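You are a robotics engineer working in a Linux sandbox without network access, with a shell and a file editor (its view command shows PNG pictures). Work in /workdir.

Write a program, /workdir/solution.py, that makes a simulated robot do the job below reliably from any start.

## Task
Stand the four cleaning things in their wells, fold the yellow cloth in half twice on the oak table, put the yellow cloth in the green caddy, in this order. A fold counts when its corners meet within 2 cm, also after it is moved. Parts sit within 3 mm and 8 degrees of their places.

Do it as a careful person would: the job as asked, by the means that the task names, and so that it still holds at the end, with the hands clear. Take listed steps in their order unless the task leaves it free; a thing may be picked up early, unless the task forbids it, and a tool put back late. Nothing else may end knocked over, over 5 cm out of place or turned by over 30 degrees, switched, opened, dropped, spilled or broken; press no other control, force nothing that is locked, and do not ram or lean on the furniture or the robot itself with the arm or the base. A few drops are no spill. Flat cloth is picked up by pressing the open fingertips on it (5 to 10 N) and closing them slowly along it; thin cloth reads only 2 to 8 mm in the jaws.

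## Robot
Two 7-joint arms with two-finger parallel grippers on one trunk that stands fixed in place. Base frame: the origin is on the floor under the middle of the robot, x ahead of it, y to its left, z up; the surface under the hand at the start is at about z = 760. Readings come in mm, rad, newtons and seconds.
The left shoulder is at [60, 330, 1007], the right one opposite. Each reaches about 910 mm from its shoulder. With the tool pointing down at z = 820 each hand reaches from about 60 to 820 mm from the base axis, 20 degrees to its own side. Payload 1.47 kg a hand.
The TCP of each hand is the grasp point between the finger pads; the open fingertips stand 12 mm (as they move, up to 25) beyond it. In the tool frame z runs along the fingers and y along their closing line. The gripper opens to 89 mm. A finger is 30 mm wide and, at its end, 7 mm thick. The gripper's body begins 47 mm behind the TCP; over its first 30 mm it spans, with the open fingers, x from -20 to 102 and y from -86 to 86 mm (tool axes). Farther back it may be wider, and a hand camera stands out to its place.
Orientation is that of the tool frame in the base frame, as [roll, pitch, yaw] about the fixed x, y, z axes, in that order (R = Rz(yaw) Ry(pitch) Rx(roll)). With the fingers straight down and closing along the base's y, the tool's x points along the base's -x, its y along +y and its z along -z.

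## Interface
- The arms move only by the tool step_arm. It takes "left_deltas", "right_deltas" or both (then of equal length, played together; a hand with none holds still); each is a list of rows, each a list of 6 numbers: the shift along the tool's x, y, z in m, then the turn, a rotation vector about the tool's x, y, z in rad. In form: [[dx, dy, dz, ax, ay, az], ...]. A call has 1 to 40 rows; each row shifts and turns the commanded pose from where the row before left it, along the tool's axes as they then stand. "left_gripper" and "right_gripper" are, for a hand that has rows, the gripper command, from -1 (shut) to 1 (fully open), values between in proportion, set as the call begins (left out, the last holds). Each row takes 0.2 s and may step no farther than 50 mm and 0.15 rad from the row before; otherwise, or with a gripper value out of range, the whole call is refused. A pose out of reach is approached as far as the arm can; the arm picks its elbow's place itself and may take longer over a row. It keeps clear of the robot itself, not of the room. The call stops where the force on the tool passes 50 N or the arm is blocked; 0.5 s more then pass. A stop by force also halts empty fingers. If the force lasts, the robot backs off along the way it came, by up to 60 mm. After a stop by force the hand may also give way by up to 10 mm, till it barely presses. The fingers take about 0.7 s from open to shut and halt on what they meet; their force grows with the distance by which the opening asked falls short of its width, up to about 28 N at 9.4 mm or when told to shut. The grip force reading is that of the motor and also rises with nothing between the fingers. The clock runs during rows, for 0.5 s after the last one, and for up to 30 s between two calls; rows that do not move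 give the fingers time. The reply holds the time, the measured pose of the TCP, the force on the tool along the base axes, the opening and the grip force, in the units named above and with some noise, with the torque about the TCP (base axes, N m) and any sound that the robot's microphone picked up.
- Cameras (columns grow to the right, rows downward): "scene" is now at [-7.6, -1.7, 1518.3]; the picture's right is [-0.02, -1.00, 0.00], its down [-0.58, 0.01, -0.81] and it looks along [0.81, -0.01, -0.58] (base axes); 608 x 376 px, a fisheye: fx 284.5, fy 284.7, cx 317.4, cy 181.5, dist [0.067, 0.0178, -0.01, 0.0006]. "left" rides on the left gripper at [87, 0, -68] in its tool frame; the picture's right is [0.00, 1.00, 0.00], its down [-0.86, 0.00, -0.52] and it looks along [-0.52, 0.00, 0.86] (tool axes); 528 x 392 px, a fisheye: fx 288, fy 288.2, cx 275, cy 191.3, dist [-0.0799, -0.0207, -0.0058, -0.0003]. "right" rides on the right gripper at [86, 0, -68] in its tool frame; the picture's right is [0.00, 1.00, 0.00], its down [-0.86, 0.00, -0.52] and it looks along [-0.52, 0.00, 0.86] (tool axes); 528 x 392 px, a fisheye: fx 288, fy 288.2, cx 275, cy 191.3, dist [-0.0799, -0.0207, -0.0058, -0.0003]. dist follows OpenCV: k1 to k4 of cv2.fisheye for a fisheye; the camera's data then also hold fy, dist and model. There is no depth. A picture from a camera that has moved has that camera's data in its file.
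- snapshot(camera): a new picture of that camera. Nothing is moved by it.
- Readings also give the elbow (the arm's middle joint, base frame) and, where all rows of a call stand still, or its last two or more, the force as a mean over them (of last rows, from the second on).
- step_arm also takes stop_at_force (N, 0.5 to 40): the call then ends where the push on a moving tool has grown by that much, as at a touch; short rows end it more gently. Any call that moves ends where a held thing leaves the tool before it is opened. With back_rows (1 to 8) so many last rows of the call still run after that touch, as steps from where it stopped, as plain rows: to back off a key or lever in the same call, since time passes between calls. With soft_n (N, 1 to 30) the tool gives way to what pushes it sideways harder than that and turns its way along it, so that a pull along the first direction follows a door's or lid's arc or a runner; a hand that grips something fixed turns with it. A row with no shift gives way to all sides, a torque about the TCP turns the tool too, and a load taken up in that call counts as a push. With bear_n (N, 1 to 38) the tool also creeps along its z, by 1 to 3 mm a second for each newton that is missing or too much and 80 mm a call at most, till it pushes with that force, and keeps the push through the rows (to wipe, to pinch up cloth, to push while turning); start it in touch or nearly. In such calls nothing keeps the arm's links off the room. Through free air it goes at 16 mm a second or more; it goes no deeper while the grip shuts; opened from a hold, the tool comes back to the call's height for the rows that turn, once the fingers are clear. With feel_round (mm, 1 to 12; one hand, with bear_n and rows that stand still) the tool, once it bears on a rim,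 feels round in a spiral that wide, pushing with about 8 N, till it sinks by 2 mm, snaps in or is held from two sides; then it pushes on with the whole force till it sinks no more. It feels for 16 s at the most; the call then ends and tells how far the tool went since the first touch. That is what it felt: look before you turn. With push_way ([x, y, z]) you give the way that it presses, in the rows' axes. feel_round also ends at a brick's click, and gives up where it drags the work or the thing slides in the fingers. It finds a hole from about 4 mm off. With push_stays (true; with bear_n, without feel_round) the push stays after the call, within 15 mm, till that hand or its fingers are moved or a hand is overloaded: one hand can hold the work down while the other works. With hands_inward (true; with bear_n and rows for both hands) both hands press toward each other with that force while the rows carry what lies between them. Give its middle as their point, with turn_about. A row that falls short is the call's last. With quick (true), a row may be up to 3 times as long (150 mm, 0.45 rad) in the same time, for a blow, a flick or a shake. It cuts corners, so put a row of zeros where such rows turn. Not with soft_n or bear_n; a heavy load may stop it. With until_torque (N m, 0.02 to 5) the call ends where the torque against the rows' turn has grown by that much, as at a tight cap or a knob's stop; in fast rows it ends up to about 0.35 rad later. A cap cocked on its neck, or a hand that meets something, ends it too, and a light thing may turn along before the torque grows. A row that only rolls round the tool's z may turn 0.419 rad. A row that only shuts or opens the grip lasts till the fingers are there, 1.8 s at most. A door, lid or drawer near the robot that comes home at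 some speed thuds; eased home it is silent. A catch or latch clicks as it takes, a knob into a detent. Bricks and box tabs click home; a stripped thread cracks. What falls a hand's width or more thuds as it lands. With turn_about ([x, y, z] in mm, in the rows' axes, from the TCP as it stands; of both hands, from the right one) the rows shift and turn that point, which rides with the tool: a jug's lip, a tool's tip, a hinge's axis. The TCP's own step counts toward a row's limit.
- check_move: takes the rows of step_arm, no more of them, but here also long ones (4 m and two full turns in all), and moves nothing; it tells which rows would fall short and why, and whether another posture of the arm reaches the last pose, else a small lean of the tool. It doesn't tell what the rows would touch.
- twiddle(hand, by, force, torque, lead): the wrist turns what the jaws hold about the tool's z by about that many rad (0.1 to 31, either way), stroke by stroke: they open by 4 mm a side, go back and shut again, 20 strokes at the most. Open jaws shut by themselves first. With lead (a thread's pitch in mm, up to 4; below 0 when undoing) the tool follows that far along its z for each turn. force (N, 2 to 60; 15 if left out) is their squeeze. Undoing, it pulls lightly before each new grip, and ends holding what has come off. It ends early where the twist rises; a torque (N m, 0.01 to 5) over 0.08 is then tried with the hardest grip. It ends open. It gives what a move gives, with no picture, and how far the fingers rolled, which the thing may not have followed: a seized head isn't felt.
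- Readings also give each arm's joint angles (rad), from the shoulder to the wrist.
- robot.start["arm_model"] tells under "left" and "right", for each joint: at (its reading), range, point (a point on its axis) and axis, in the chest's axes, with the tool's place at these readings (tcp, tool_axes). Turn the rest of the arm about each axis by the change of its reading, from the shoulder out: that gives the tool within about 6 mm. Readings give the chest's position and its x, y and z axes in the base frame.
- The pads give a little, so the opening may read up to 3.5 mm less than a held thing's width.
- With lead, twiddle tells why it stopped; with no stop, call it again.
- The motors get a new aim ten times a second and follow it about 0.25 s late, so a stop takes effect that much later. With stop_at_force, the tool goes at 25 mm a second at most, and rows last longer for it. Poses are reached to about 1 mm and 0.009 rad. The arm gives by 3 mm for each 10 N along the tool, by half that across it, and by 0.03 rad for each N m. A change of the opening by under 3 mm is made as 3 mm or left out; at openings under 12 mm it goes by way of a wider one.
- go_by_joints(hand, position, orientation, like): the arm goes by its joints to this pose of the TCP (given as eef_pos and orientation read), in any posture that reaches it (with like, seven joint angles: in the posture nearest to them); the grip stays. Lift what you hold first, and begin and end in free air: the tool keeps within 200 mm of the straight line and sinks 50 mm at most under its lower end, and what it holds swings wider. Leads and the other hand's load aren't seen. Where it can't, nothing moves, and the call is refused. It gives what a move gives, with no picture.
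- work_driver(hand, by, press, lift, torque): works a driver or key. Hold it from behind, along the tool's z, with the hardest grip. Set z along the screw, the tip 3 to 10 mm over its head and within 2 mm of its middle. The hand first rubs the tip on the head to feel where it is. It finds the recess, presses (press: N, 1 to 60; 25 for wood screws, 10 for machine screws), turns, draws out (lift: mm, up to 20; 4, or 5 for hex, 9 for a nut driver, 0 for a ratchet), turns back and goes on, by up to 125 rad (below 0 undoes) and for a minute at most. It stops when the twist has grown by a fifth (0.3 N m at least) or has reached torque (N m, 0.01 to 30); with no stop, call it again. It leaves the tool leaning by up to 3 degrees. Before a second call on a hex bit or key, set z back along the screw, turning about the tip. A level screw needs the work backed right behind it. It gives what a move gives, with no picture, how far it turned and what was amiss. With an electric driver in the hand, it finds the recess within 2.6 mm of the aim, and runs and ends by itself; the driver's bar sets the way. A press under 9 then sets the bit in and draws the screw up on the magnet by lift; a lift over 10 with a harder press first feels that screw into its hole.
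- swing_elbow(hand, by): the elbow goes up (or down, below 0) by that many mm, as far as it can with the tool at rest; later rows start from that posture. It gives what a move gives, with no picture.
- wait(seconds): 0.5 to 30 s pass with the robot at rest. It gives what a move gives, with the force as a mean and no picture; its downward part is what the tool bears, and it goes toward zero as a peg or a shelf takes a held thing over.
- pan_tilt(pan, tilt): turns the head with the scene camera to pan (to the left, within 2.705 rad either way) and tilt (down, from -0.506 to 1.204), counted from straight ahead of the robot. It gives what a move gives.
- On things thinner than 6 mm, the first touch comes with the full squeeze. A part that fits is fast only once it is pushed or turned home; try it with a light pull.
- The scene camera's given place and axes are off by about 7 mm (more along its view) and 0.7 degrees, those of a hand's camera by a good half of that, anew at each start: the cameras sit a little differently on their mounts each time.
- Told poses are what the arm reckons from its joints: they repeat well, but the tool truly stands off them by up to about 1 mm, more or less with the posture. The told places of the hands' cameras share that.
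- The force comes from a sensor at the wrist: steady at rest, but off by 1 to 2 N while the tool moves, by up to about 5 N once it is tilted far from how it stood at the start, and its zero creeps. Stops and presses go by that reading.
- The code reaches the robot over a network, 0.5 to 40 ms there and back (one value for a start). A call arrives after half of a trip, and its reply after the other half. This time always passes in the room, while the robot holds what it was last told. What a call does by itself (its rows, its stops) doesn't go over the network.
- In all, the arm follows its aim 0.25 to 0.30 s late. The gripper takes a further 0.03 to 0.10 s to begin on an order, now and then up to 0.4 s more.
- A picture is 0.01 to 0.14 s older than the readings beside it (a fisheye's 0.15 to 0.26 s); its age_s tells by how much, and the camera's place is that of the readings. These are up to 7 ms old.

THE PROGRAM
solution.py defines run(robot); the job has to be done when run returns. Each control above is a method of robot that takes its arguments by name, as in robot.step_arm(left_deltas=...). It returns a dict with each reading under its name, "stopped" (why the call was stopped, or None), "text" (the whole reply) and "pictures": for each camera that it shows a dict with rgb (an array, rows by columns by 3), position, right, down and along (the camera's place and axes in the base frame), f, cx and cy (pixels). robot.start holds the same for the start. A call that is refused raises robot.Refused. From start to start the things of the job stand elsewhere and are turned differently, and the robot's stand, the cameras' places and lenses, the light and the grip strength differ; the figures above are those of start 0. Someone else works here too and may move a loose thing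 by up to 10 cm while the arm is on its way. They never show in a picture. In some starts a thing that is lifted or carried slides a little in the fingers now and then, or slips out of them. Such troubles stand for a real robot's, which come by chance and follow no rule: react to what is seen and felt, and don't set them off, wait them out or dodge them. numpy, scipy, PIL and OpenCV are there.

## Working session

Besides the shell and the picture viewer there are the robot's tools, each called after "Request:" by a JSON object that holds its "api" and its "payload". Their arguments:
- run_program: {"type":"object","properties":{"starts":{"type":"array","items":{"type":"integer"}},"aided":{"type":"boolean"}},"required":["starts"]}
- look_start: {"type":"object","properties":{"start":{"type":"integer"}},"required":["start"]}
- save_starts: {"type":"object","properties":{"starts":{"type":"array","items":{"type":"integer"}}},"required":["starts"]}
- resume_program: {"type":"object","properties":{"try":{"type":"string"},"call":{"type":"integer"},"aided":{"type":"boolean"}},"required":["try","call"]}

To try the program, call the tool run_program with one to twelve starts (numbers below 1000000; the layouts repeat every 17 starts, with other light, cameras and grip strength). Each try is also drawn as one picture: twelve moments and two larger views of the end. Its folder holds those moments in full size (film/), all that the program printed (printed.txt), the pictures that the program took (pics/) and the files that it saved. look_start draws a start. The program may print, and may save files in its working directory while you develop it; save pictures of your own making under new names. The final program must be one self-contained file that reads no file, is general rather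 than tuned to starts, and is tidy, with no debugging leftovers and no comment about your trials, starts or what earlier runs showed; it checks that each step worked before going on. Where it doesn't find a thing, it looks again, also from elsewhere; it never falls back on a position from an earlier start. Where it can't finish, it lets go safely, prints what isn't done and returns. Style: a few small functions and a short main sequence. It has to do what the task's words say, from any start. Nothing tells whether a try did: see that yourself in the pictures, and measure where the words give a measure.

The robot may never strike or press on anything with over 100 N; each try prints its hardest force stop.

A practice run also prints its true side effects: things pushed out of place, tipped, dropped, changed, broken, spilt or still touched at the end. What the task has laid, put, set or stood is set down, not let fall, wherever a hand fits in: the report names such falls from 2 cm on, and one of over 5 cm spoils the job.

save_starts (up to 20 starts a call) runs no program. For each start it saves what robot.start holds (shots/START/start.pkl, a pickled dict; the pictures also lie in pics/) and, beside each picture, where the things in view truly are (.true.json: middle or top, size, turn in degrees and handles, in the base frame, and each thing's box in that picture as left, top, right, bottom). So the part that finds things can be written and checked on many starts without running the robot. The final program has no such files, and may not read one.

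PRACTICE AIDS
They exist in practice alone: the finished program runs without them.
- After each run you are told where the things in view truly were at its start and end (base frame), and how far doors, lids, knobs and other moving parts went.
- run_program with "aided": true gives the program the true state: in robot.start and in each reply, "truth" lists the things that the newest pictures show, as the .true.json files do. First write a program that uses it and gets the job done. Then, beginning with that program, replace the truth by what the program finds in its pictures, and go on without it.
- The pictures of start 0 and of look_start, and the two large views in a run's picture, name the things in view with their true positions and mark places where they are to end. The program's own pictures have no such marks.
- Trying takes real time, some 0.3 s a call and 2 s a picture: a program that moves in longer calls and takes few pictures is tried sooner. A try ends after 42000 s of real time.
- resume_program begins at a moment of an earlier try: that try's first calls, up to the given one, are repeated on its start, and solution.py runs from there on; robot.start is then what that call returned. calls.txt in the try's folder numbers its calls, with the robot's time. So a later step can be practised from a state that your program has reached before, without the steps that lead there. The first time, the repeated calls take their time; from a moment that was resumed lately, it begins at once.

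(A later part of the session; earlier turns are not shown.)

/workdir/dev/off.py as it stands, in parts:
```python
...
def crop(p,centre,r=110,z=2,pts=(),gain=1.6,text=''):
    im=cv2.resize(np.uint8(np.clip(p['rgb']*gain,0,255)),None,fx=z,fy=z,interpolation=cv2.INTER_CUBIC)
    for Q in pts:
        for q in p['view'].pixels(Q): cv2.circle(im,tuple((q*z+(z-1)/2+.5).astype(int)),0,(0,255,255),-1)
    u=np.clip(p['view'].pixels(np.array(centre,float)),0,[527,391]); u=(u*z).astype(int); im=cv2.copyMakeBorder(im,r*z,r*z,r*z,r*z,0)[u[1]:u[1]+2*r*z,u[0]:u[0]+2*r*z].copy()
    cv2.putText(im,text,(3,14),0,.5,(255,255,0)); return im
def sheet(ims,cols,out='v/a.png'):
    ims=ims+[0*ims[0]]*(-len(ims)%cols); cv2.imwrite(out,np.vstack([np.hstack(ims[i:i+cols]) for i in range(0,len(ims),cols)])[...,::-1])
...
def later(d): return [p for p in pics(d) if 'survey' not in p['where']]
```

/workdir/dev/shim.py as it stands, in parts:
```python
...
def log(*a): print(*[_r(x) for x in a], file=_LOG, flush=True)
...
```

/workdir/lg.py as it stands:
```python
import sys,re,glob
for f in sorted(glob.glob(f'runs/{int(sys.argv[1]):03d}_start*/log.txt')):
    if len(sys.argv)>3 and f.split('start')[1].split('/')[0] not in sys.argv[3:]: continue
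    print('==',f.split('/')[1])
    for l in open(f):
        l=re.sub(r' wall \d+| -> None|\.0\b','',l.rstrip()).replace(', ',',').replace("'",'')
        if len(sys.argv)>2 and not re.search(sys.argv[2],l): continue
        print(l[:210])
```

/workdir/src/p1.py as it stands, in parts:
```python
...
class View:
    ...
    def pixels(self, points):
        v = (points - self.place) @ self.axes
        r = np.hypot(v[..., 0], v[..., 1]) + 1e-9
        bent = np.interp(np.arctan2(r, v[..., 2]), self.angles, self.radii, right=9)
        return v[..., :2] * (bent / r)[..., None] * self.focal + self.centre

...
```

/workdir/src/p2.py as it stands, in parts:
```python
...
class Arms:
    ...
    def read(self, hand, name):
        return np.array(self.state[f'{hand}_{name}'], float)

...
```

Request:
{"api": "run_program", "payload": {"starts": [0,1,9,12,13,5], "aided": true}}

```text
start 0: the program ran to its end; ended at 456 s after 301 calls; force stops 1, the hardest at 68 N; side effects: none; picture: runs/052_start0/film.png
truly, at the start (base frame, mm): green caddy middle [556.0, 246.0, 773.0], turned -87.0 degrees; screen spray middle [718.0, 230.0, 818.0], turned 180.0 degrees; alcohol bottle middle [601.0, 478.0, 805.0], turned -126.0 degrees; swab tube middle [761.0, 455.0, 804.0], turned 131.0 degrees; lens brush middle [615.0, 419.0, 805.0], turned -114.0 degrees; yellow cloth middle [586.0, -190.0, 775.0], its own corners [[614.0, -122.0, 767.0], [551.0, -170.0, 761.0], [543.0, -313.0, 761.0], [700.0, -167.0, 762.0]], 27% lying open; green caddy top [557.0, 217.0, 764.0], turned -87.0 degrees; fan tester switch middle [755.0, 58.0, 788.0], turned to -9.0 degrees (shut -9.0, open 9.0); fan tester middle [791.0, 50.0, 776.0], turned -90.0 degrees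; mains connector middle [765.0, 173.0, 767.0], turned 0.0 degrees; fan tester battery middle [832.0, 50.0, 771.0], turned -90.0 degrees
truly, at the end (base frame, mm): green caddy middle [556.0, 246.0, 773.0], turned -88.0 degrees; screen spray middle [619.0, 343.0, 822.0], turned 70.0 degrees; alcohol bottle middle [512.0, 385.0, 775.0], turned 93.0 degrees; swab tube middle [516.0, 338.0, 808.0], turned -43.0 degrees; lens brush middle [527.0, 487.0, 770.0], turned -117.0 degrees; yellow cloth middle [586.0, -190.0, 775.0], its own corners [[614.0, -122.0, 767.0], [551.0, -170.0, 761.0], [543.0, -313.0, 761.0], [700.0, -167.0, 762.0]], 27% lying open; oak table top [970.0, -320.0, 760.0], turned -90.0 degrees; green caddy top [558.0, 217.0, 764.0], turned -88.0 degrees; cover screw middle [615.0, -638.0, 799.0], turned -94.0 degrees; cover screw middle [655.0, -641.0, 799.0], turned -94.0 degrees; brick cover middle [630.0, -715.0, 797.0], turned -94.0 degrees; cross screwdriver middle [505.0, -730.0, 775.0], turned -88.0 degrees; grey power brick middle [630.0, -715.0, 777.0], turned -94.0 degrees; cover screw middle [605.0, -790.0, 799.0], turned -94.0 degrees; cover screw middle [644.0, -792.0, 799.0], turned -94.0 degrees; parts dish middle [765.0, -490.0, 770.0], turned -90.0 degrees
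truly, parts that move: fan tester switch turns from -9 (shut) to 9 (open) degrees: -9 at the start, -9 to -9 on the way, -9 at the end; load switch turns from -9 (shut) to 9 (open) degrees: -9 at the start, -9 to -9 on the way, -9 at the end; current dial turns from 0 (shut) to 240 (open) degrees: -0 at the start, -0 to -0 on the way, -0 at the end
Done.

start 1: the program ran to its end; ended at 480 s after 324 calls; force stops 0; side effects: none; picture: runs/052_start1/film.png
truly, at the start (base frame, mm): green caddy middle [561.0, 137.0, 773.0], turned 74.0 degrees; screen spray middle [745.0, 388.0, 818.0], turned -130.0 degrees; alcohol bottle middle [471.0, 366.0, 805.0], turned 39.0 degrees; swab tube middle [521.0, 478.0, 804.0], turned 45.0 degrees; lens brush middle [592.0, 329.0, 805.0], turned -108.0 degrees; yellow cloth middle [640.0, -189.0, 777.0], its own corners [[630.0, -119.0, 775.0], [603.0, -195.0, 761.0], [634.0, -328.0, 761.0], [720.0, -107.0, 761.0]], 31% lying open; green caddy top [569.0, 165.0, 764.0], turned 74.0 degrees; fan tester switch middle [755.0, 58.0, 788.0], turned to -9.0 degrees (shut -9.0, open 9.0); fan tester middle [791.0, 50.0, 776.0], turned -90.0 degrees
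truly, at the end (base frame, mm): green caddy middle [561.0, 137.0, 773.0], turned 74.0 degrees; screen spray middle [471.0, 66.0, 822.0], turned -172.0 degrees; alcohol bottle middle [524.0, 50.0, 809.0], turned -46.0 degrees; swab tube middle [570.0, 36.0, 808.0], turned 119.0 degrees; lens brush middle [489.0, 166.0, 774.0], turned -15.0 degrees; yellow cloth middle [640.0, -189.0, 777.0], its own corners [[630.0, -119.0, 775.0], [603.0, -195.0, 761.0], [634.0, -328.0, 761.0], [720.0, -107.0, 761.0]], 31% lying open; oak table top [970.0, -320.0, 760.0], turned -90.0 degrees; green caddy top [569.0, 165.0, 764.0], turned 74.0 degrees; cover screw middle [615.0, -638.0, 799.0], turned -94.0 degrees; cover screw middle [655.0, -641.0, 799.0], turned -94.0 degrees; brick cover middle [630.0, -715.0, 797.0], turned -94.0 degrees; cross screwdriver middle [505.0, -730.0, 775.0], turned -88.0 degrees; grey power brick middle [630.0, -715.0, 777.0], turned -94.0 degrees; cover screw middle [605.0, -790.0, 799.0], turned -94.0 degrees; cover screw middle [644.0, -792.0, 799.0], turned -94.0 degrees; parts dish middle [765.0, -490.0, 770.0], turned -90.0 degrees
truly, parts that move: fan tester switch turns from -9 (shut) to 9 (open) degrees: -9 at the start, -9 to -9 on the way, -9 at the end; current dial turns from 0 (shut) to 240 (open) degrees: -0 at the start, -0 to -0 on the way, -0 at the end; load switch turns from -9 (shut) to 9 (open) degrees: -9 at the start, -9 to -9 on the way, -9 at the end
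Done.

start 9: the program ran to its end; ended at 565 s after 373 calls; force stops 0; side effects: cc brush on the floor; picture: runs/052_start9/film.png
truly, at the start (base frame, mm): green caddy middle [589.0, 88.0, 773.0], turned -104.0 degrees; screen spray middle [508.0, 404.0, 818.0], turned 110.0 degrees; alcohol bottle middle [564.0, 286.0, 805.0], turned -66.0 degrees; swab tube middle [493.0, 274.0, 804.0], turned 23.0 degrees; lens brush middle [748.0, 409.0, 805.0], turned -86.0 degrees; yellow cloth middle [632.0, -227.0, 776.0], its own corners [[601.0, -157.0, 761.0], [595.0, -242.0, 761.0], [652.0, -354.0, 775.0], [689.0, -143.0, 761.0]], 26% lying open; green caddy top [582.0, 60.0, 764.0], turned -104.0 degrees; fan tester switch middle [755.0, 8.0, 788.0], turned to -9.0 degrees (shut -9.0, open 9.0); fan tester middle [790.0, 0.0, 776.0], turned -90.0 degrees
truly, at the end (base frame, mm): green caddy middle [589.0, 88.0, 773.0], turned -104.0 degrees; screen spray middle [677.0, 163.0, 822.0], turned 87.0 degrees; alcohol bottle middle [568.0, 292.0, 774.0], turned 174.0 degrees; swab tube middle [577.0, 189.0, 808.0], turned 1.0 degrees; yellow cloth middle [632.0, -227.0, 776.0], its own corners [[601.0, -157.0, 761.0], [595.0, -242.0, 761.0], [652.0, -354.0, 775.0], [689.0, -143.0, 761.0]], 26% lying open; oak table top [970.0, -370.0, 760.0], turned -90.0 degrees; green caddy top [582.0, 60.0, 764.0], turned -104.0 degrees; cover screw middle [615.0, -688.0, 799.0], turned -94.0 degrees; cover screw middle [655.0, -691.0, 799.0], turned -94.0 degrees; brick cover middle [630.0, -765.0, 797.0], turned -94.0 degrees; cross screwdriver middle [505.0, -780.0, 775.0], turned -88.0 degrees; grey power brick middle [630.0, -765.0, 777.0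], turned -94.0 degrees; parts dish middle [765.0, -540.0, 770.0], turned -90.0 degrees; cover screw middle [605.0, -840.0, 799.0], turned -94.0 degrees; cover screw middle [644.0, -842.0, 799.0], turned -94.0 degrees; fan tester switch middle [755.0, 8.0, 788.0], turned to -9.0 degrees (shut -9.0, open 9.0)
truly, parts that move: fan tester switch turns from -9 (shut) to 9 (open) degrees: -9 at the start, -9 to -9 on the way, -9 at the end; current dial turns from 0 (shut) to 240 (open) degrees: -0 at the start, -0 to -0 on the way, -0 at the end; load switch turns from -9 (shut) to 9 (open) degrees: -9 at the start, -9 to -9 on the way, -9 at the end
Done.

start 12: the program ran to its end; ended at 662 s after 407 calls; force stops 0; side effects: none; picture: runs/052_start12/film.png
truly, at the start (base frame, mm): green caddy middle [568.0, -21.0, 773.0], turned -81.0 degrees; screen spray middle [751.0, 321.0, 818.0], turned 107.0 degrees; alcohol bottle middle [546.0, 352.0, 805.0], turned 34.0 degrees; swab tube middle [536.0, 206.0, 804.0], turned 127.0 degrees; lens brush middle [669.0, 215.0, 805.0], turned -100.0 degrees; yellow cloth middle [608.0, -329.0, 776.0], its own corners [[602.0, -260.0, 770.0], [571.0, -327.0, 761.0], [608.0, -451.0, 764.0], [700.0, -263.0, 761.0]], 27% lying open; green caddy top [573.0, -50.0, 764.0], turned -81.0 degrees; fan tester switch middle [755.0, -42.0, 788.0], turned to -9.0 degrees (shut -9.0, open 9.0)
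truly, at the end (base frame, mm): green caddy middle [591.0, -7.0, 773.0], turned -142.0 degrees; screen spray middle [720.0, -8.0, 832.0], turned 93.0 degrees; alcohol bottle middle [618.0, -43.0, 779.0], turned 110.0 degrees; swab tube middle [741.0, 95.0, 772.0], turned -11.0 degrees; lens brush middle [508.0, 29.0, 774.0], turned -53.0 degrees; yellow cloth middle [608.0, -329.0, 776.0], its own corners [[602.0, -260.0, 770.0], [571.0, -327.0, 761.0], [608.0, -451.0, 764.0], [700.0, -263.0, 761.0]], 27% lying open; oak table top [970.0, -420.0, 760.0], turned -90.0 degrees; green caddy top [568.0, -24.0, 764.0], turned -142.0 degrees; cover screw middle [615.0, -738.0, 799.0], turned -94.0 degrees; cover screw middle [655.0, -741.0, 799.0], turned -94.0 degrees; parts dish middle [765.0, -590.0, 770.0], turned -90.0 degrees; brick cover middle [630.0, -815.0, 797.0], turned -94.0 degrees; cross screwdriver middle [505.0, -830.0, 775.0], turned -88.0 degrees; grey power brick middle [630.0, -815.0, 777.0], turned -94.0 degrees; mains connector middle [769.0, 75.0, 767.0], turned 2.0 degrees; cover screw middle [605.0, -890.0, 799.0], turned -94.0 degrees
truly, parts that move: fan tester switch turns from -9 (shut) to 9 (open) degrees: -9 at the start, -9 to -9 on the way, -9 at the end; load switch turns from -9 (shut) to 9 (open) degrees: -9 at the start, -9 to -9 on the way, -9 at the end; current dial turns from 0 (shut) to 240 (open) degrees: -0 at the start, -0 to -0 on the way, -0 at the end; power block switch turns from -9 (shut) to 9 (open) degrees: -9 at the start, -9 to -9 on the way, -9 at the end
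Done.

start 13: the program ran to its end; ended at 483 s after 322 calls; force stops 1, the hardest at 53 N; side effects: none; picture: runs/052_start13/film.png
truly, at the start (base frame, mm): green caddy middle [546.0, 8.0, 773.0], turned -89.0 degrees; screen spray middle [439.0, 278.0, 818.0], turned 171.0 degrees; alcohol bottle middle [774.0, 129.0, 805.0], turned 175.0 degrees; swab tube middle [584.0, 246.0, 804.0], turned 39.0 degrees; lens brush middle [687.0, 153.0, 805.0], turned -61.0 degrees; yellow cloth middle [590.0, -317.0, 776.0], its own corners [[612.0, -248.0, 761.0], [553.0, -302.0, 761.0], [550.0, -438.0, 761.0], [698.0, -287.0, 761.0]], 27% lying open; green caddy top [546.0, -21.0, 764.0], turned -89.0 degrees; fan tester switch middle [705.0, -92.0, 788.0], turned to -9.0 degrees (shut -9.0, open 9.0); fan tester middle [740.0, -100.0, 776.0], turned -90.0 degrees; mains connector middle [715.0, 23.0, 767.0], turned 0.0 degrees; fan tester battery middle [782.0, -100.0, 771.0], turned -90.0 degrees
truly, at the end (base frame, mm): green caddy middle [547.0, 8.0, 773.0], turned -89.0 degrees; screen spray middle [564.0, -43.0, 782.0], turned 91.0 degrees; alcohol bottle middle [729.0, 281.0, 775.0], turned 56.0 degrees; swab tube middle [508.0, 101.0, 808.0], turned 34.0 degrees; lens brush middle [509.0, 10.0, 774.0], turned -156.0 degrees; yellow cloth middle [590.0, -317.0, 776.0], its own corners [[612.0, -248.0, 761.0], [553.0, -302.0, 761.0], [550.0, -438.0, 761.0], [698.0, -287.0, 761.0]], 27% lying open; oak table top [920.0, -470.0, 760.0], turned -90.0 degrees; green caddy top [547.0, -21.0, 764.0], turned -89.0 degrees; parts dish middle [715.0, -640.0, 770.0], turned -90.0 degrees; cover screw middle [565.0, -788.0, 799.0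], turned -94.0 degrees; cover screw middle [605.0, -791.0, 799.0], turned -94.0 degrees; mains connector middle [716.0, 24.0, 767.0], turned 0.0 degrees; brick cover middle [580.0, -865.0, 797.0], turned -94.0 degrees; grey power brick middle [580.0, -865.0, 777.0], turned -94.0 degrees; base cover middle [841.0, -419.0, 800.0], turned -94.0 degrees; fan tester switch middle [705.0, -92.0, 788.0], turned to -9.0 degrees (shut -9.0, open 9.0)
truly, parts that move: fan tester switch turns from -9 (shut) to 9 (open) degrees: -9 at the start, -9 to -9 on the way, -9 at the end; load switch turns from -9 (shut) to 9 (open) degrees: -9 at the start, -9 to -9 on the way, -9 at the end; current dial turns from 0 (shut) to 240 (open) degrees: -0 at the start, -0 to -0 on the way, -0 at the end; power block switch turns from -9 (shut) to 9 (open) degrees: -9 at the start, -9 to -9 on the way, -9 at the end
Done.

start 5: the program ran to its end; ended at 467 s after 308 calls; force stops 0; side effects: none; picture: runs/052_start5/film.png
truly, at the start (base frame, mm): green caddy middle [532.0, 247.0, 773.0], turned -172.0 degrees; screen spray middle [577.0, 442.0, 818.0], turned 170.0 degrees; alcohol bottle middle [724.0, 472.0, 805.0], turned -3.0 degrees; swab tube middle [482.0, 467.0, 804.0], turned 84.0 degrees; lens brush middle [716.0, 394.0, 805.0], turned -84.0 degrees; yellow cloth middle [547.0, -99.0, 777.0], its own corners [[581.0, -36.0, 768.0], [516.0, -81.0, 761.0], [515.0, -222.0, 761.0], [649.0, -79.0, 762.0]], 25% lying open; green caddy top [503.0, 243.0, 764.0], turned -172.0 degrees; fan tester switch middle [705.0, 58.0, 788.0], turned to -9.0 degrees (shut -9.0, open 9.0); fan tester middle [741.0, 50.0, 776.0], turned -90.0 degrees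; mains connector middle [715.0, 173.0, 767.0], turned 0.0 degrees; fan tester battery middle [782.0, 50.0, 771.0], turned -90.0 degrees; current dial middle [827.0, 123.0, 825.0], turned to -0.0 degrees (shut 0.0, open 240.0)
truly, at the end (base frame, mm): green caddy middle [535.0, 247.0, 773.0], turned -172.0 degrees; screen spray middle [638.0, 193.0, 822.0], turned 67.0 degrees; alcohol bottle middle [630.0, 249.0, 809.0], turned -94.0 degrees; swab tube middle [623.0, 296.0, 808.0], turned 1.0 degrees; lens brush middle [497.0, 297.0, 774.0], turned -79.0 degrees; yellow cloth middle [547.0, -99.0, 777.0], its own corners [[581.0, -36.0, 768.0], [516.0, -81.0, 761.0], [515.0, -222.0, 761.0], [649.0, -79.0, 762.0]], 25% lying open; oak table top [920.0, -320.0, 760.0], turned -90.0 degrees; green caddy top [507.0, 243.0, 764.0], turned -172.0 degrees; cover screw middle [565.0, -638.0, 799.0], turned -94.0 degrees; cover screw middle [605.0, -641.0, 799.0], turned -94.0 degrees; brick cover middle [580.0, -715.0, 797.0], turned -94.0 degrees; grey power brick middle [580.0, -715.0, 777.0], turned -94.0 degrees; cross screwdriver middle [455.0, -730.0, 775.0], turned -88.0 degrees; parts dish middle [715.0, -490.0, 770.0], turned -90.0 degrees; cover screw middle [555.0, -790.0, 799.0], turned -94.0 degrees; cover screw middle [594.0, -792.0, 799.0], turned -94.0 degrees
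truly, parts that move: fan tester switch turns from -9 (shut) to 9 (open) degrees: -9 at the start, -9 to -9 on the way, -9 at the end; current dial turns from 0 (shut) to 240 (open) degrees: -0 at the start, -0 to -0 on the way, -0 at the end; load switch turns from -9 (shut) to 9 (open) degrees: -9 at the start, -9 to -9 on the way, -9 at the end; power block switch turns from -9 (shut) to 9 (open) degrees: -9 at the start, -9 to -9 on the way, -9 at the end
Done.
```

```bash
cd /workdir; python lg.py 52 'DROP|XX|carry_over|raise_fallen|locate|in_well|EXC|SHORT|! call \d+ \[\]' | cut -c1-170
```

```text
== 052_start0
DROP lens brush way0.6 [568,318.1,980.7]
in_well lens brush -> False T [527,487,770] 89 -117 c 45 t 70.6
XX locate Failed(the lens brush is nowhere to be seen) line [599] l[680.7,54.4,1013.2] F[0,0,-0.1] w0 r[539.7,-560,1000.1] F[0.2,0.1,0] w0 T [527,487,770] 89 -117 c 87
XX pick_item Failed(the lens brush is nowhere to be seen) line [610,599] l[680.7,54.4,1013.2] F[0,0,-0.1] w0 r[539.7,-560,1000.1] F[0.2,0.1,0] w0 T [527,487,770] 89 -117 
DROP swab tube tray [556.7,280.3,1000.4]
in_well swab tube -> False T [590,239,776] 90 -148 c 109 t 154.8
carry_over swab tube T [574,197,776] 90 -101 c 132 t 195.7
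raise_fallen swab tube T [574,197,776] 90 -101 c 132 t 195.7
carry_over swab tube T [546,214,808] 0 -56 c 149 t 224.9
raise_fallen swab tube T [546,214,808] 0 -56 c 149 t 224.9
locate swab tube -> [545.1,213,764] T [546,214,808] 0 -56 c 155 t 230.8
in_well swab tube -> True T [514,338,808] 0 -42 c 174 t 255.9
DROP alcohol bottle way0.3 [582.1,403.2,976.9]
in_well alcohol bottle -> False T [512,385,775] 90 93 c 194 t 287.8
   ! call 210 [] stopped in row 7 (left hand): the force on the tool passed its limit at 68 N (the readings are from after the  l[503.8,386.2,866] F[0.1,-0.4,0.6] w50
XX carry_over Failed(the arm was stopped (stopped in row 7 (left hand): the force on the tool passed its limit at 68 N (the readings are from after the stop); the command
XX raise_fallen Failed(the arm was stopped (stopped in row 7 (left hand): the force on the tool passed its limit at 68 N (the readings are from after the stop); the comma
XX locate Failed(the arm was stopped (stopped in row 7 (left hand): the force on the tool passed its limit at 68 N (the readings are from after the stop); the commanded  
XX pick_item Failed(the arm was stopped (stopped in row 7 (left hand): the force on the tool passed its limit at 68 N (the readings are from after the stop); the commande
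DROP screen spray way0.6 [608.9,265.4,1007]
in_well screen spray -> False T [597,180,781] 91 155 c 232 t 345.5
carry_over screen spray T [580,203,781] 91 85 c 249 t 379.9
raise_fallen screen spray T [580,203,781] 91 85 c 249 t 379.9
carry_over screen spray T [547,207,822] 0 56 c 266 t 407.8
raise_fallen screen spray T [547,207,822] 0 56 c 266 t 407.8
locate screen spray -> [545.9,205.2,764] T [547,207,822] 0 56 c 272 t 413.3
in_well screen spray -> True T [619,343,822] 0 70 c 299 t 449.4
== 052_start1
DROP screen spray way0.8 [561,115.8,1015.9]
in_well screen spray -> False T [578,145,822] 0 -162 c 45 t 67.7
locate screen spray -> [578.7,145,764] T [578,145,822] 0 -162 c 51 t 74.8
in_well screen spray -> True T [471,65,822] 0 -176 c 70 t 101.3
DROP alcohol bottle tray [542.7,103.4,993.9]
in_well alcohol bottle -> False T [532,190,778] 91 -103 c 90 t 131.6
carry_over alcohol bottle T [585,172,778] 91 -110 c 113 t 166.1
raise_fallen alcohol bottle T [585,172,778] 91 -110 c 113 t 166.1
carry_over alcohol bottle T [560,180,809] 0 -41 c 130 t 200.2
raise_fallen alcohol bottle T [560,180,809] 0 -41 c 130 t 200.2
locate alcohol bottle -> [558.4,179.5,764] T [560,180,809] 0 -41 c 148 t 221.2
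in_well alcohol bottle -> True T [525,50,809] 0 -46 c 167 t 248.3
DROP swab tube tray [555.8,100.9,1001.2]
in_well swab tube -> False T [567,165,776] 90 -10 c 187 t 279.7
carry_over swab tube T [591,171,776] 90 73 c 210 t 319.7
raise_fallen swab tube T [591,171,776] 90 73 c 210 t 319.7
carry_over swab tube T [560,180,808] 0 123 c 227 t 351.5
raise_fallen swab tube T [560,180,808] 0 123 c 227 t 351.5
locate swab tube -> [561.4,179.1,764] T [560,180,808] 0 123 c 233 t 356.9
in_well swab tube -> True T [570,36,808] 0 119 c 252 t 383.7
DROP lens brush tray [555.2,100.4,989.8]
in_well lens brush -> False T [507,162,774] 89 -12 c 272 t 414
XX locate Failed(the lens brush is nowhere to be seen) line [599] l[681.4,54.8,1012.8] F[0,-0.4,-0.3] w0 r[540.1,-559.9,999.9] F[0,0.3,-0.1] w0 T [492,165,774] 89 -13 c 3
XX pick_item Failed(the lens brush is nowhere to be seen) line [610,599] l[681.4,54.8,1012.8] F[0,-0.4,-0.3] w0 r[540.1,-559.9,999.9] F[0,0.3,-0.1] w0 T [492,165,774] 89 
== 052_start12
DROP lens brush way0.7 [578,50.1,985.6]
in_well lens brush -> False T [567,-6,774] 89 159 c 46 t 74.7
XX locate Failed(the lens brush is nowhere to be seen) line [599] l[681.6,55.5,1013.5] F[-0.1,0.1,-0.2] w0 r[540.6,-559,1000.1] F[0,0.2,-0.2] w0 T [567,-6,774] 89 159 c 8
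XX pick_item Failed(the lens brush is nowhere to be seen) line [610,599] l[681.6,55.5,1013.5] F[-0.1,0.1,-0.2] w0 r[540.6,-559,1000.1] F[0,0.2,-0.2] w0 T [567,-6,774] 89 
DROP swab tube well0.7 [512.2,64.4,908.1]
in_well swab tube -> True T [517,65,808] 0 88 c 104 t 149.2
DROP alcohol bottle tray [555,18.4,995.3]
in_well alcohol bottle -> False T [525,-14,778] 91 -97 c 124 t 181.2
   ! call 144 [] stopped in row 3 (left hand): the held thing left the tool; the commanded pose is now the measured one l[509.7,-10.2,854.2] F[0.1,-0.3,-0.8] w0
carry_over alcohol bottle T [524,-13,778] 91 -98 c 145 t 206.9
raise_fallen alcohol bottle T [524,-13,778] 91 -98 c 145 t 206.9
   ! call 159 [] stopped in row 3 (left hand): the held thing left the tool; the commanded pose is now the measured one l[512.5,-10.3,854.8] F[0,0.1,-0.2] w0
carry_over alcohol bottle T [525,-13,778] 91 -98 c 160 t 224.8
raise_fallen alcohol bottle T [525,-13,778] 91 -98 c 160 t 224.8
carry_over alcohol bottle T [525,-11,778] 91 -99 c 174 t 241.6
raise_fallen alcohol bottle T [525,-11,778] 91 -99 c 174 t 241.6
carry_over alcohol bottle T [525,-11,778] 91 -99 c 188 t 258.3
raise_fallen alcohol bottle T [525,-11,778] 91 -99 c 188 t 258.3
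   ! call 202 [] stopped in row 3 (left hand): the held thing left the tool; the commanded pose is now the measured one l[508.3,-8.2,856.2] F[0.4,-0.3,0] w0
carry_over alcohol bottle T [524,-11,778] 91 -99 c 203 t 275.9
raise_fallen alcohol bottle T [524,-11,778] 91 -99 c 203 t 275.9
carry_over alcohol bottle T [618,99,778] 91 85 c 226 t 318.3
raise_fallen alcohol bottle T [618,99,778] 91 85 c 226 t 318.3
carry_over alcohol bottle T [567,7,778] 91 -32 c 249 t 360.4
raise_fallen alcohol bottle T [567,7,778] 91 -32 c 249 t 360.4
carry_over alcohol bottle T [526,63,778] 91 -124 c 266 t 397.6
raise_fallen alcohol bottle T [526,63,778] 91 -124 c 266 t 397.6
carry_over alcohol bottle T [589,66,780] 91 140 c 283 t 432.4
raise_fallen alcohol bottle T [589,66,780] 91 140 c 283 t 432.4
carry_over alcohol bottle T [577,63,780] 91 144 c 297 t 457
raise_fallen alcohol bottle T [577,63,780] 91 144 c 297 t 457
carry_over alcohol bottle T [616,-13,778] 91 -52 c 314 t 495
raise_fallen alcohol bottle T [616,-13,778] 91 -52 c 314 t 495
carry_over alcohol bottle T [572,34,781] 90 138 c 331 t 533.8
raise_fallen alcohol bottle T [572,34,781] 90 138 c 331 t 533.8
carry_over alcohol bottle T [615,-40,779] 90 110 c 349 t 573.8
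raise_fallen alcohol bottle T [615,-40,779] 90 110 c 349 t 573.8
carry_over alcohol bottle T [615,-40,779] 90 110 c 375 t 611.4
raise_fallen alcohol bottle T [615,-40,779] 90 110 c 375 t 611.4
carry_over alcohol bottle T [615,-40,779] 90 110 c 389 t 633
raise_fallen alcohol bottle T [615,-40,779] 90 110 c 389 t 633
XX locate Failed(the alcohol bottle cannot be stood up) line [600] l[695.6,79.9,948.8] F[-0.1,0,-0.8] w0 r[540,-559.9,999.7] F[-0.2,-0.7,0.3] w0 T [615,-40,779] 90 110 c 
XX pick_item Failed(the alcohol bottle cannot be stood up) line [610,600] l[695.6,79.9,948.8] F[-0.1,0,-0.8] w0 r[540,-559.9,999.7] F[-0.2,-0.7,0.3] w0 T [615,-40,779] 90
DROP screen spray well0.9 [698.7,4.7,903.5]
in_well screen spray -> True T [720,-8,832] 18 93 c 405 t 657.5
== 052_start13
DROP lens brush way0.5 [599.7,88.3,977.2]
in_well lens brush -> False T [711,221,770] 89 -163 c 46 t 79.8
carry_over lens brush T [557,-28,774] 89 51 c 93 t 152.9
raise_fallen lens brush T [557,-28,774] 89 51 c 93 t 152.9
carry_over lens brush T [546,-13,809] 0 -54 c 110 t 183.2
raise_fallen lens brush T [546,-13,809] 0 -54 c 110 t 183.2
XX locate Failed(the lens brush is nowhere to be seen) line [599] l[680.9,54.6,1013.2] F[0.2,0,-0.1] w0 r[539.7,-559.9,1000.1] F[0.2,0,-0.3] w0 T [546,-13,809] 0 -54 c 15
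XX pick_item Failed(the lens brush is nowhere to be seen) line [610,599] l[680.9,54.6,1013.2] F[0.2,0,-0.1] w0 r[539.7,-559.9,1000.1] F[0.2,0,-0.3] w0 T [546,-13,809] 0 -
DROP swab tube tray [539.3,49.6,999.8]
in_well swab tube -> False T [545,49,808] 0 28 c 174 t 270.2
locate swab tube -> [544.8,49.2,764] T [545,49,808] 0 28 c 180 t 277.2
in_well swab tube -> True T [509,102,808] 0 30 c 207 t 314.6
DROP alcohol bottle way0.3 [681.3,102.9,975.7]
in_well alcohol bottle -> False T [729,281,775] 90 56 c 227 t 346.7
locate alcohol bottle -> [448.8,278.4,760] T [729,281,775] 90 56 c 239 t 362.6
locate alcohol bottle -> [446,281.6,760] T [729,281,775] 90 56 c 248 t 371.8
XX pick_item Failed(the alcohol bottle cannot be picked up) line [628] l[450.2,285.6,946] F[0,-0.1,0] w50.5 r[539.7,-559.9,1000.1] F[0.2,0.1,-0.2] w0 T [729,281,775] 90 5
DROP screen spray way0.9 [541,57.4,1017.2]
in_well screen spray -> False T [583,-20,782] 90 -150 c 301 t 442.8
   ! call 315 [] stopped in row 23 (left hand): the force on the tool passed its limit at 53 N (the readings are from after the l[560.8,-32.9,879.1] F[0.5,0,1.9] w34
XX carry_over Failed(the arm was stopped (stopped in row 23 (left hand): the force on the tool passed its limit at 53 N (the readings are from after the stop); the comman
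XX raise_fallen Failed(the arm was stopped (stopped in row 23 (left hand): the force on the tool passed its limit at 53 N (the readings are from after the stop); the comm
XX locate Failed(the arm was stopped (stopped in row 23 (left hand): the force on the tool passed its limit at 53 N (the readings are from after the stop); the commanded 
XX pick_item Failed(the arm was stopped (stopped in row 23 (left hand): the force on the tool passed its limit at 53 N (the readings are from after the stop); the command
== 052_start5
DROP lens brush tray [560.7,251.5,989.3]
in_well lens brush -> False T [507,236,774] 89 -74 c 45 t 72.3
XX locate Failed(the lens brush is nowhere to be seen) line [599] l[681.1,54.9,1012.4] F[0.7,-1.5,-1.2] w0 r[540,-560.2,1000.2] F[-0.3,-0.1,-0.3] w0 T [507,236,774] 89 -7
XX pick_item Failed(the lens brush is nowhere to be seen) line [610,599] l[681.1,54.9,1012.4] F[0.7,-1.5,-1.2] w0 r[540,-560.2,1000.2] F[-0.3,-0.1,-0.3] w0 T [507,236,774
DROP swab tube way0.8 [560.4,276.3,998.6]
in_well swab tube -> False T [555,292,808] 0 -12 c 115 t 160
locate swab tube -> [553.9,292.5,764] T [555,292,808] 0 -12 c 121 t 166.9
in_well swab tube -> True T [620,296,808] 0 -12 c 140 t 192.2
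DROP alcohol bottle tray [561.1,254.6,996.5]
in_well alcohol bottle -> False T [514,220,779] 90 107 c 160 t 225.8
carry_over alcohol bottle T [502,235,779] 90 90 c 177 t 253.9
raise_fallen alcohol bottle T [502,235,779] 90 90 c 177 t 253.9
carry_over alcohol bottle T [483,250,809] 0 -33 c 194 t 282.6
raise_fallen alcohol bottle T [483,250,809] 0 -33 c 194 t 282.6
locate alcohol bottle -> [481.3,252,764] T [483,250,809] 0 -33 c 200 t 288.3
in_well alcohol bottle -> True T [628,248,809] 0 -101 c 219 t 316.8
DROP screen spray tray [573.8,253.6,1017.8]
in_well screen spray -> False T [553,264,790] 82 83 c 239 t 350.6
carry_over screen spray T [508,235,781] 91 -98 c 263 t 391.1
raise_fallen screen spray T [508,235,781] 91 -98 c 263 t 391.1
carry_over screen spray T [489,258,822] 0 131 c 281 t 424.7
raise_fallen screen spray T [489,258,822] 0 131 c 281 t 424.7
locate screen spray -> [487.4,258.2,764] T [489,258,822] 0 131 c 287 t 431
in_well screen spray -> True T [638,193,822] 0 67 c 306 t 459.4
== 052_start9
DROP lens brush well1 [536.9,200.9,873.6]
in_well lens brush -> False T [204,227,10] 89 76 c 45 t 72.9
locate lens brush -> [774.1,26.1,760] T [204,227,10] 89 76 c 51 t 80
XX locate Failed(the lens brush is nowhere to be seen) line [599] l[680.8,54.6,1013.4] F[0.2,0.2,0.2] w0 r[540.1,-559.5,999.7] F[0.1,0,-0.2] w0 T [204,227,10] 89 76 c 96
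XX pick_item Failed(the lens brush is nowhere to be seen) line [610,599] l[680.8,54.6,1013.4] F[0.2,0.2,0.2] w0 r[540.1,-559.5,999.7] F[0.1,0,-0.2] w0 T [204,227,10] 89 7
DROP swab tube way0.5 [554.1,191,989]
in_well swab tube -> False T [517,279,772] 90 17 c 118 t 172.5
locate swab tube -> [527.8,235.2,760] T [517,279,772] 90 17 c 124 t 179.6
carry_over swab tube T [525,282,772] 90 17 c 144 t 212.6
raise_fallen swab tube T [525,282,772] 90 17 c 144 t 212.6
   ! call 158 [] stopped in row 3 (left hand): the held thing left the tool; the commanded pose is now the measured one l[519.2,301.5,846.1] F[0.3,0.2,0] w0
carry_over swab tube T [525,281,772] 90 17 c 159 t 234.4
raise_fallen swab tube T [525,281,772] 90 17 c 159 t 234.4
carry_over swab tube T [524,281,772] 90 17 c 173 t 257.2
raise_fallen swab tube T [524,281,772] 90 17 c 173 t 257.2
   ! call 187 [] stopped in row 3 (left hand): the held thing left the tool; the commanded pose is now the measured one l[518.3,300.6,846.7] F[0.1,0.1,0.3] w0
carry_over swab tube T [525,281,772] 90 17 c 188 t 279
raise_fallen swab tube T [525,281,772] 90 17 c 188 t 279
   ! call 202 [] stopped in row 3 (left hand): the held thing left the tool; the commanded pose is now the measured one l[519.3,301.1,845.9] F[0.6,0,0.3] w0
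carry_over swab tube T [526,282,772] 90 18 c 203 t 301.3
raise_fallen swab tube T [526,282,772] 90 18 c 203 t 301.3
carry_over swab tube T [519,279,772] 90 17 c 217 t 324.6
raise_fallen swab tube T [519,279,772] 90 17 c 217 t 324.6
   ! call 231 [] stopped in row 3 (left hand): the held thing left the tool; the commanded pose is now the measured one l[513.7,300.5,846.6] F[0.3,-0.6,0.1] w0
carry_over swab tube T [521,280,772] 90 17 c 232 t 348.1
raise_fallen swab tube T [521,280,772] 90 17 c 232 t 348.1
   ! call 246 [] stopped in row 3 (left hand): the held thing left the tool; the commanded pose is now the measured one l[516.1,300.2,846.1] F[0.4,-0.3,0.2] w0
carry_over swab tube T [505,275,772] 90 17 c 247 t 371.1
raise_fallen swab tube T [505,275,772] 90 17 c 247 t 371.1
carry_over swab tube T [599,47,776] 90 61 c 264 t 404.7
raise_fallen swab tube T [599,47,776] 90 61 c 264 t 404.7
carry_over swab tube T [575,64,808] 0 9 c 281 t 435.8
raise_fallen swab tube T [575,64,808] 0 9 c 281 t 435.8
locate swab tube -> [576.1,63.2,764] T [575,64,808] 0 9 c 287 t 442.1
in_well swab tube -> True T [577,189,808] 0 3 c 314 t 477.7
DROP alcohol bottle way0.4 [582.5,206.6,980.4]
in_well alcohol bottle -> False T [568,292,774] 91 174 c 334 t 509.7
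   SHORT {left: [997.6,39.2,1012.9,-3.1,1.3,-0.3]} {left: [900.1,42.6,1006.8,-3.1,1,-0.2]} [[-2.61,-1.41,1.86,0.35,1.22,0.65,0.21]] t: 534.9
XX locate Failed(a place is out of reach) line [588,492,1283,429] l[900.1,42.6,1006.8] F[0.1,0.4,0.3] w0 r[540.1,-559.4,999.3] F[-0.3,0.3,-0.1] w0 T [568,292,774] 91 174 
XX pick_item Failed(a place is out of reach) line [610,588,492,1283,429] l[900.1,42.6,1006.8] F[0.1,0.4,0.3] w0 r[540.1,-559.4,999.3] F[-0.3,0.3,-0.1] w0 T [568,292,774] 
DROP screen spray well0 [681.7,159.8,998.5]
in_well screen spray -> True T [677,163,822] 0 87 c 371 t 558.6
```

```bash
cd /workdir && cat > dev/t30.py <<'E'
exec(open('/workdir/dev/off.py').read())
# crops of the first locate view after each drop
ims=[]
for d in sorted(glob.glob(f'runs/{sys.argv[1]}_start*')):
    L=open(d+'/log.txt').read(); drops=re.findall(r"in_well (\w+ \w+) -> False .*? c (\d+)",L); P=[p for p in later(d) if 'locate' in p['where']]
    for name,c in drops:
        Q=[p for p in P if p['call']>int(c)][:2]
        if not Q: continue
        t=Q[1]['truth'][name]
        if t['centre'][2]<700: continue
        p=min(Q,key=lambda p:norm(p['view'].pixels(np.array(t['centre']))-[275,150]))
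        ims.append(crop(p,t['centre'],70,2,gain=130/np.percentile(p['rgb'][...,0],70),text=f"{d.split('start')[1]} {name[:7]} c{p['call']}"))
sheet(ims,6)
E
python dev/t30.py 052
```

```text
(no output)
```

View /workdir/v/a.png

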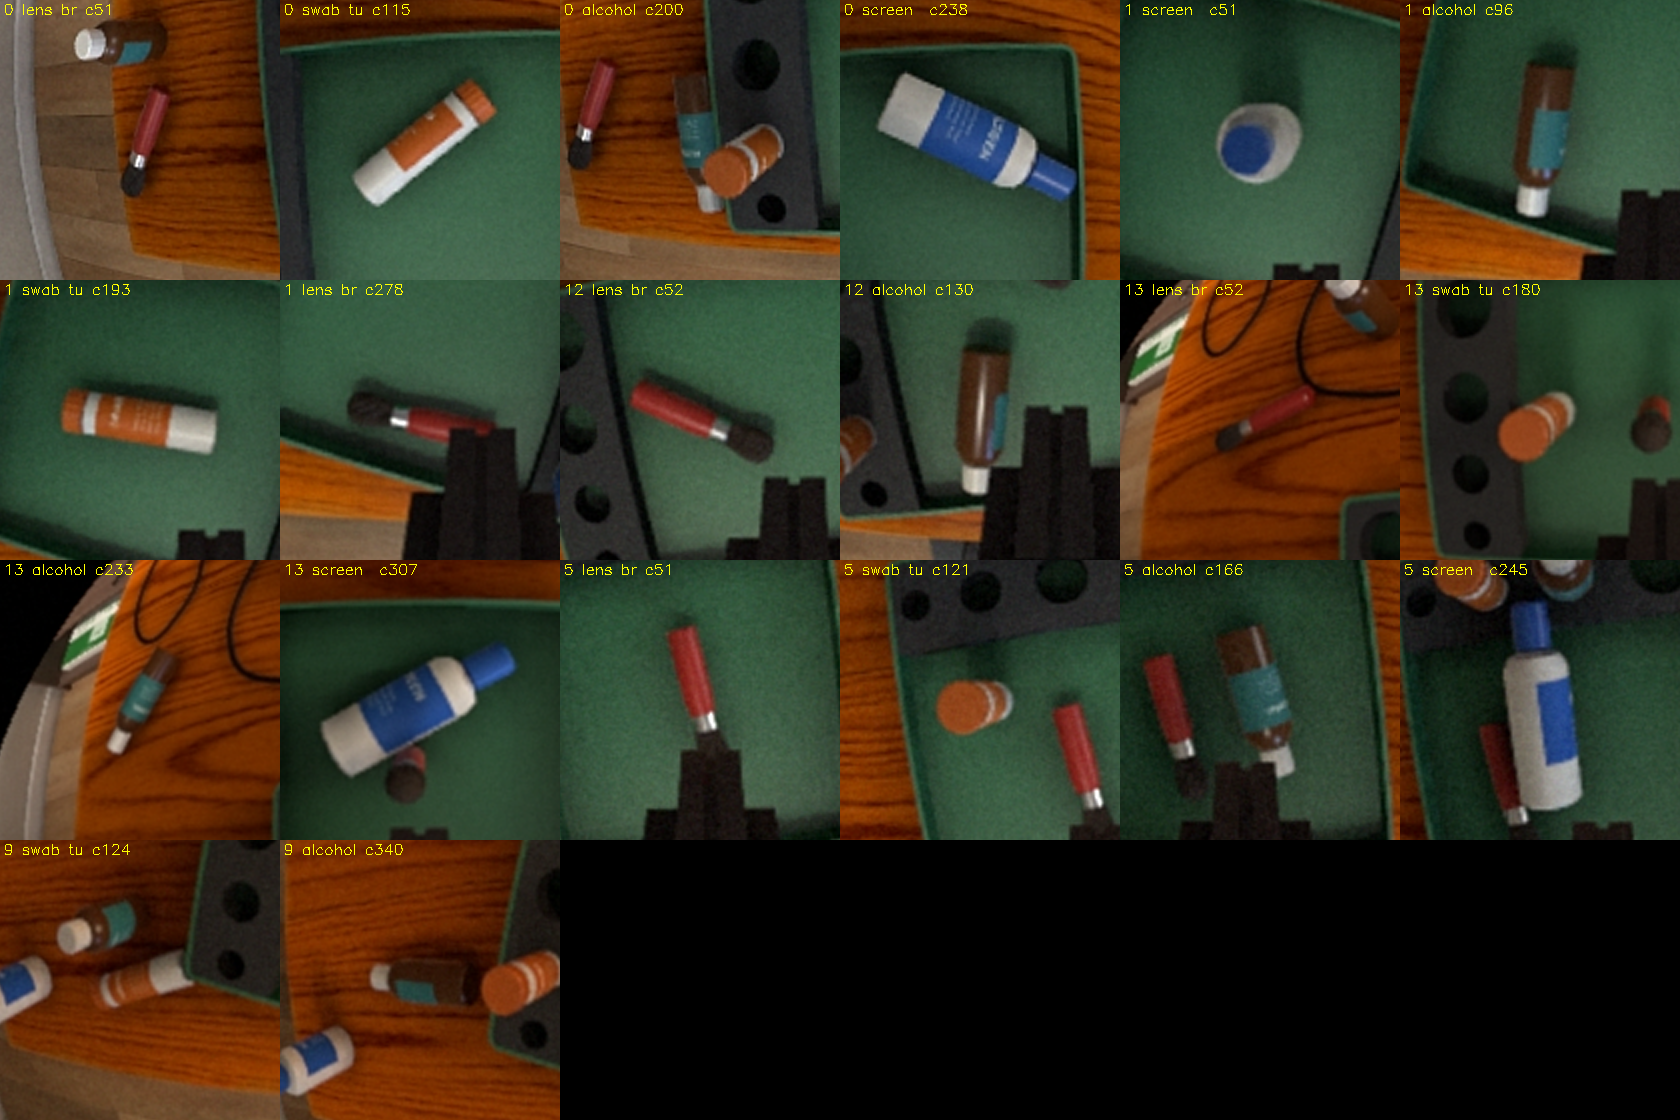

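```bash
cd /workdir && cat > dev/t31.py <<'E'
exec(open('/workdir/dev/off.py').read())
ims=[]
for s,c in ((0,51),(12,52),(5,51),(13,52),(13,180),(1,278)):
    p=[p for p in later(f'runs/052_start{s}') if p['call']==c][0]; v=p['view']; t=p['truth']['lens brush']
    a=crop(p,t['centre'],50,3,gain=1.5)
    m=np.zeros_like(p['rgb']); m[v.masks['red']]=(150,0,0); m[v.masks['dark']]=(60,60,60); m[v.masks['green']]=(0,100,0); m[v.masks['white']]=150
    u=v.pixels(np.array(t['centre'])).astype(int); reg=p['rgb'][u[1]-25:u[1]+25,u[0]-25:u[0]+25].reshape(-1,3).astype(float)
    r=reg[(reg[:,1]<.5*reg[:,0])&(reg[:,2]>.5*reg[:,1])]; print(s,np.median(r,0), v.masks['wood'].mean(), np.median(p['rgb'][...,0][v.masks['wood']]))
    ims+=[a,crop(dict(p,rgb=m),t['centre'],50,3)]
sheet(ims,4)
E
python dev/t31.py
```

```text
0 [86. 31. 26.] 0.3285115182436611 96.0
12 [111.  35.  29.] 0.4028051561533704 110.0
5 [95. 33. 28.] 0.3462768630179344 81.0
13 [74. 19. 13.] 0.3811842918985776 85.0
13 [70.5 28.  17. ] 0.38768262987012986 83.0
1 [80. 24. 20.] 0.364916705318491 97.0
```

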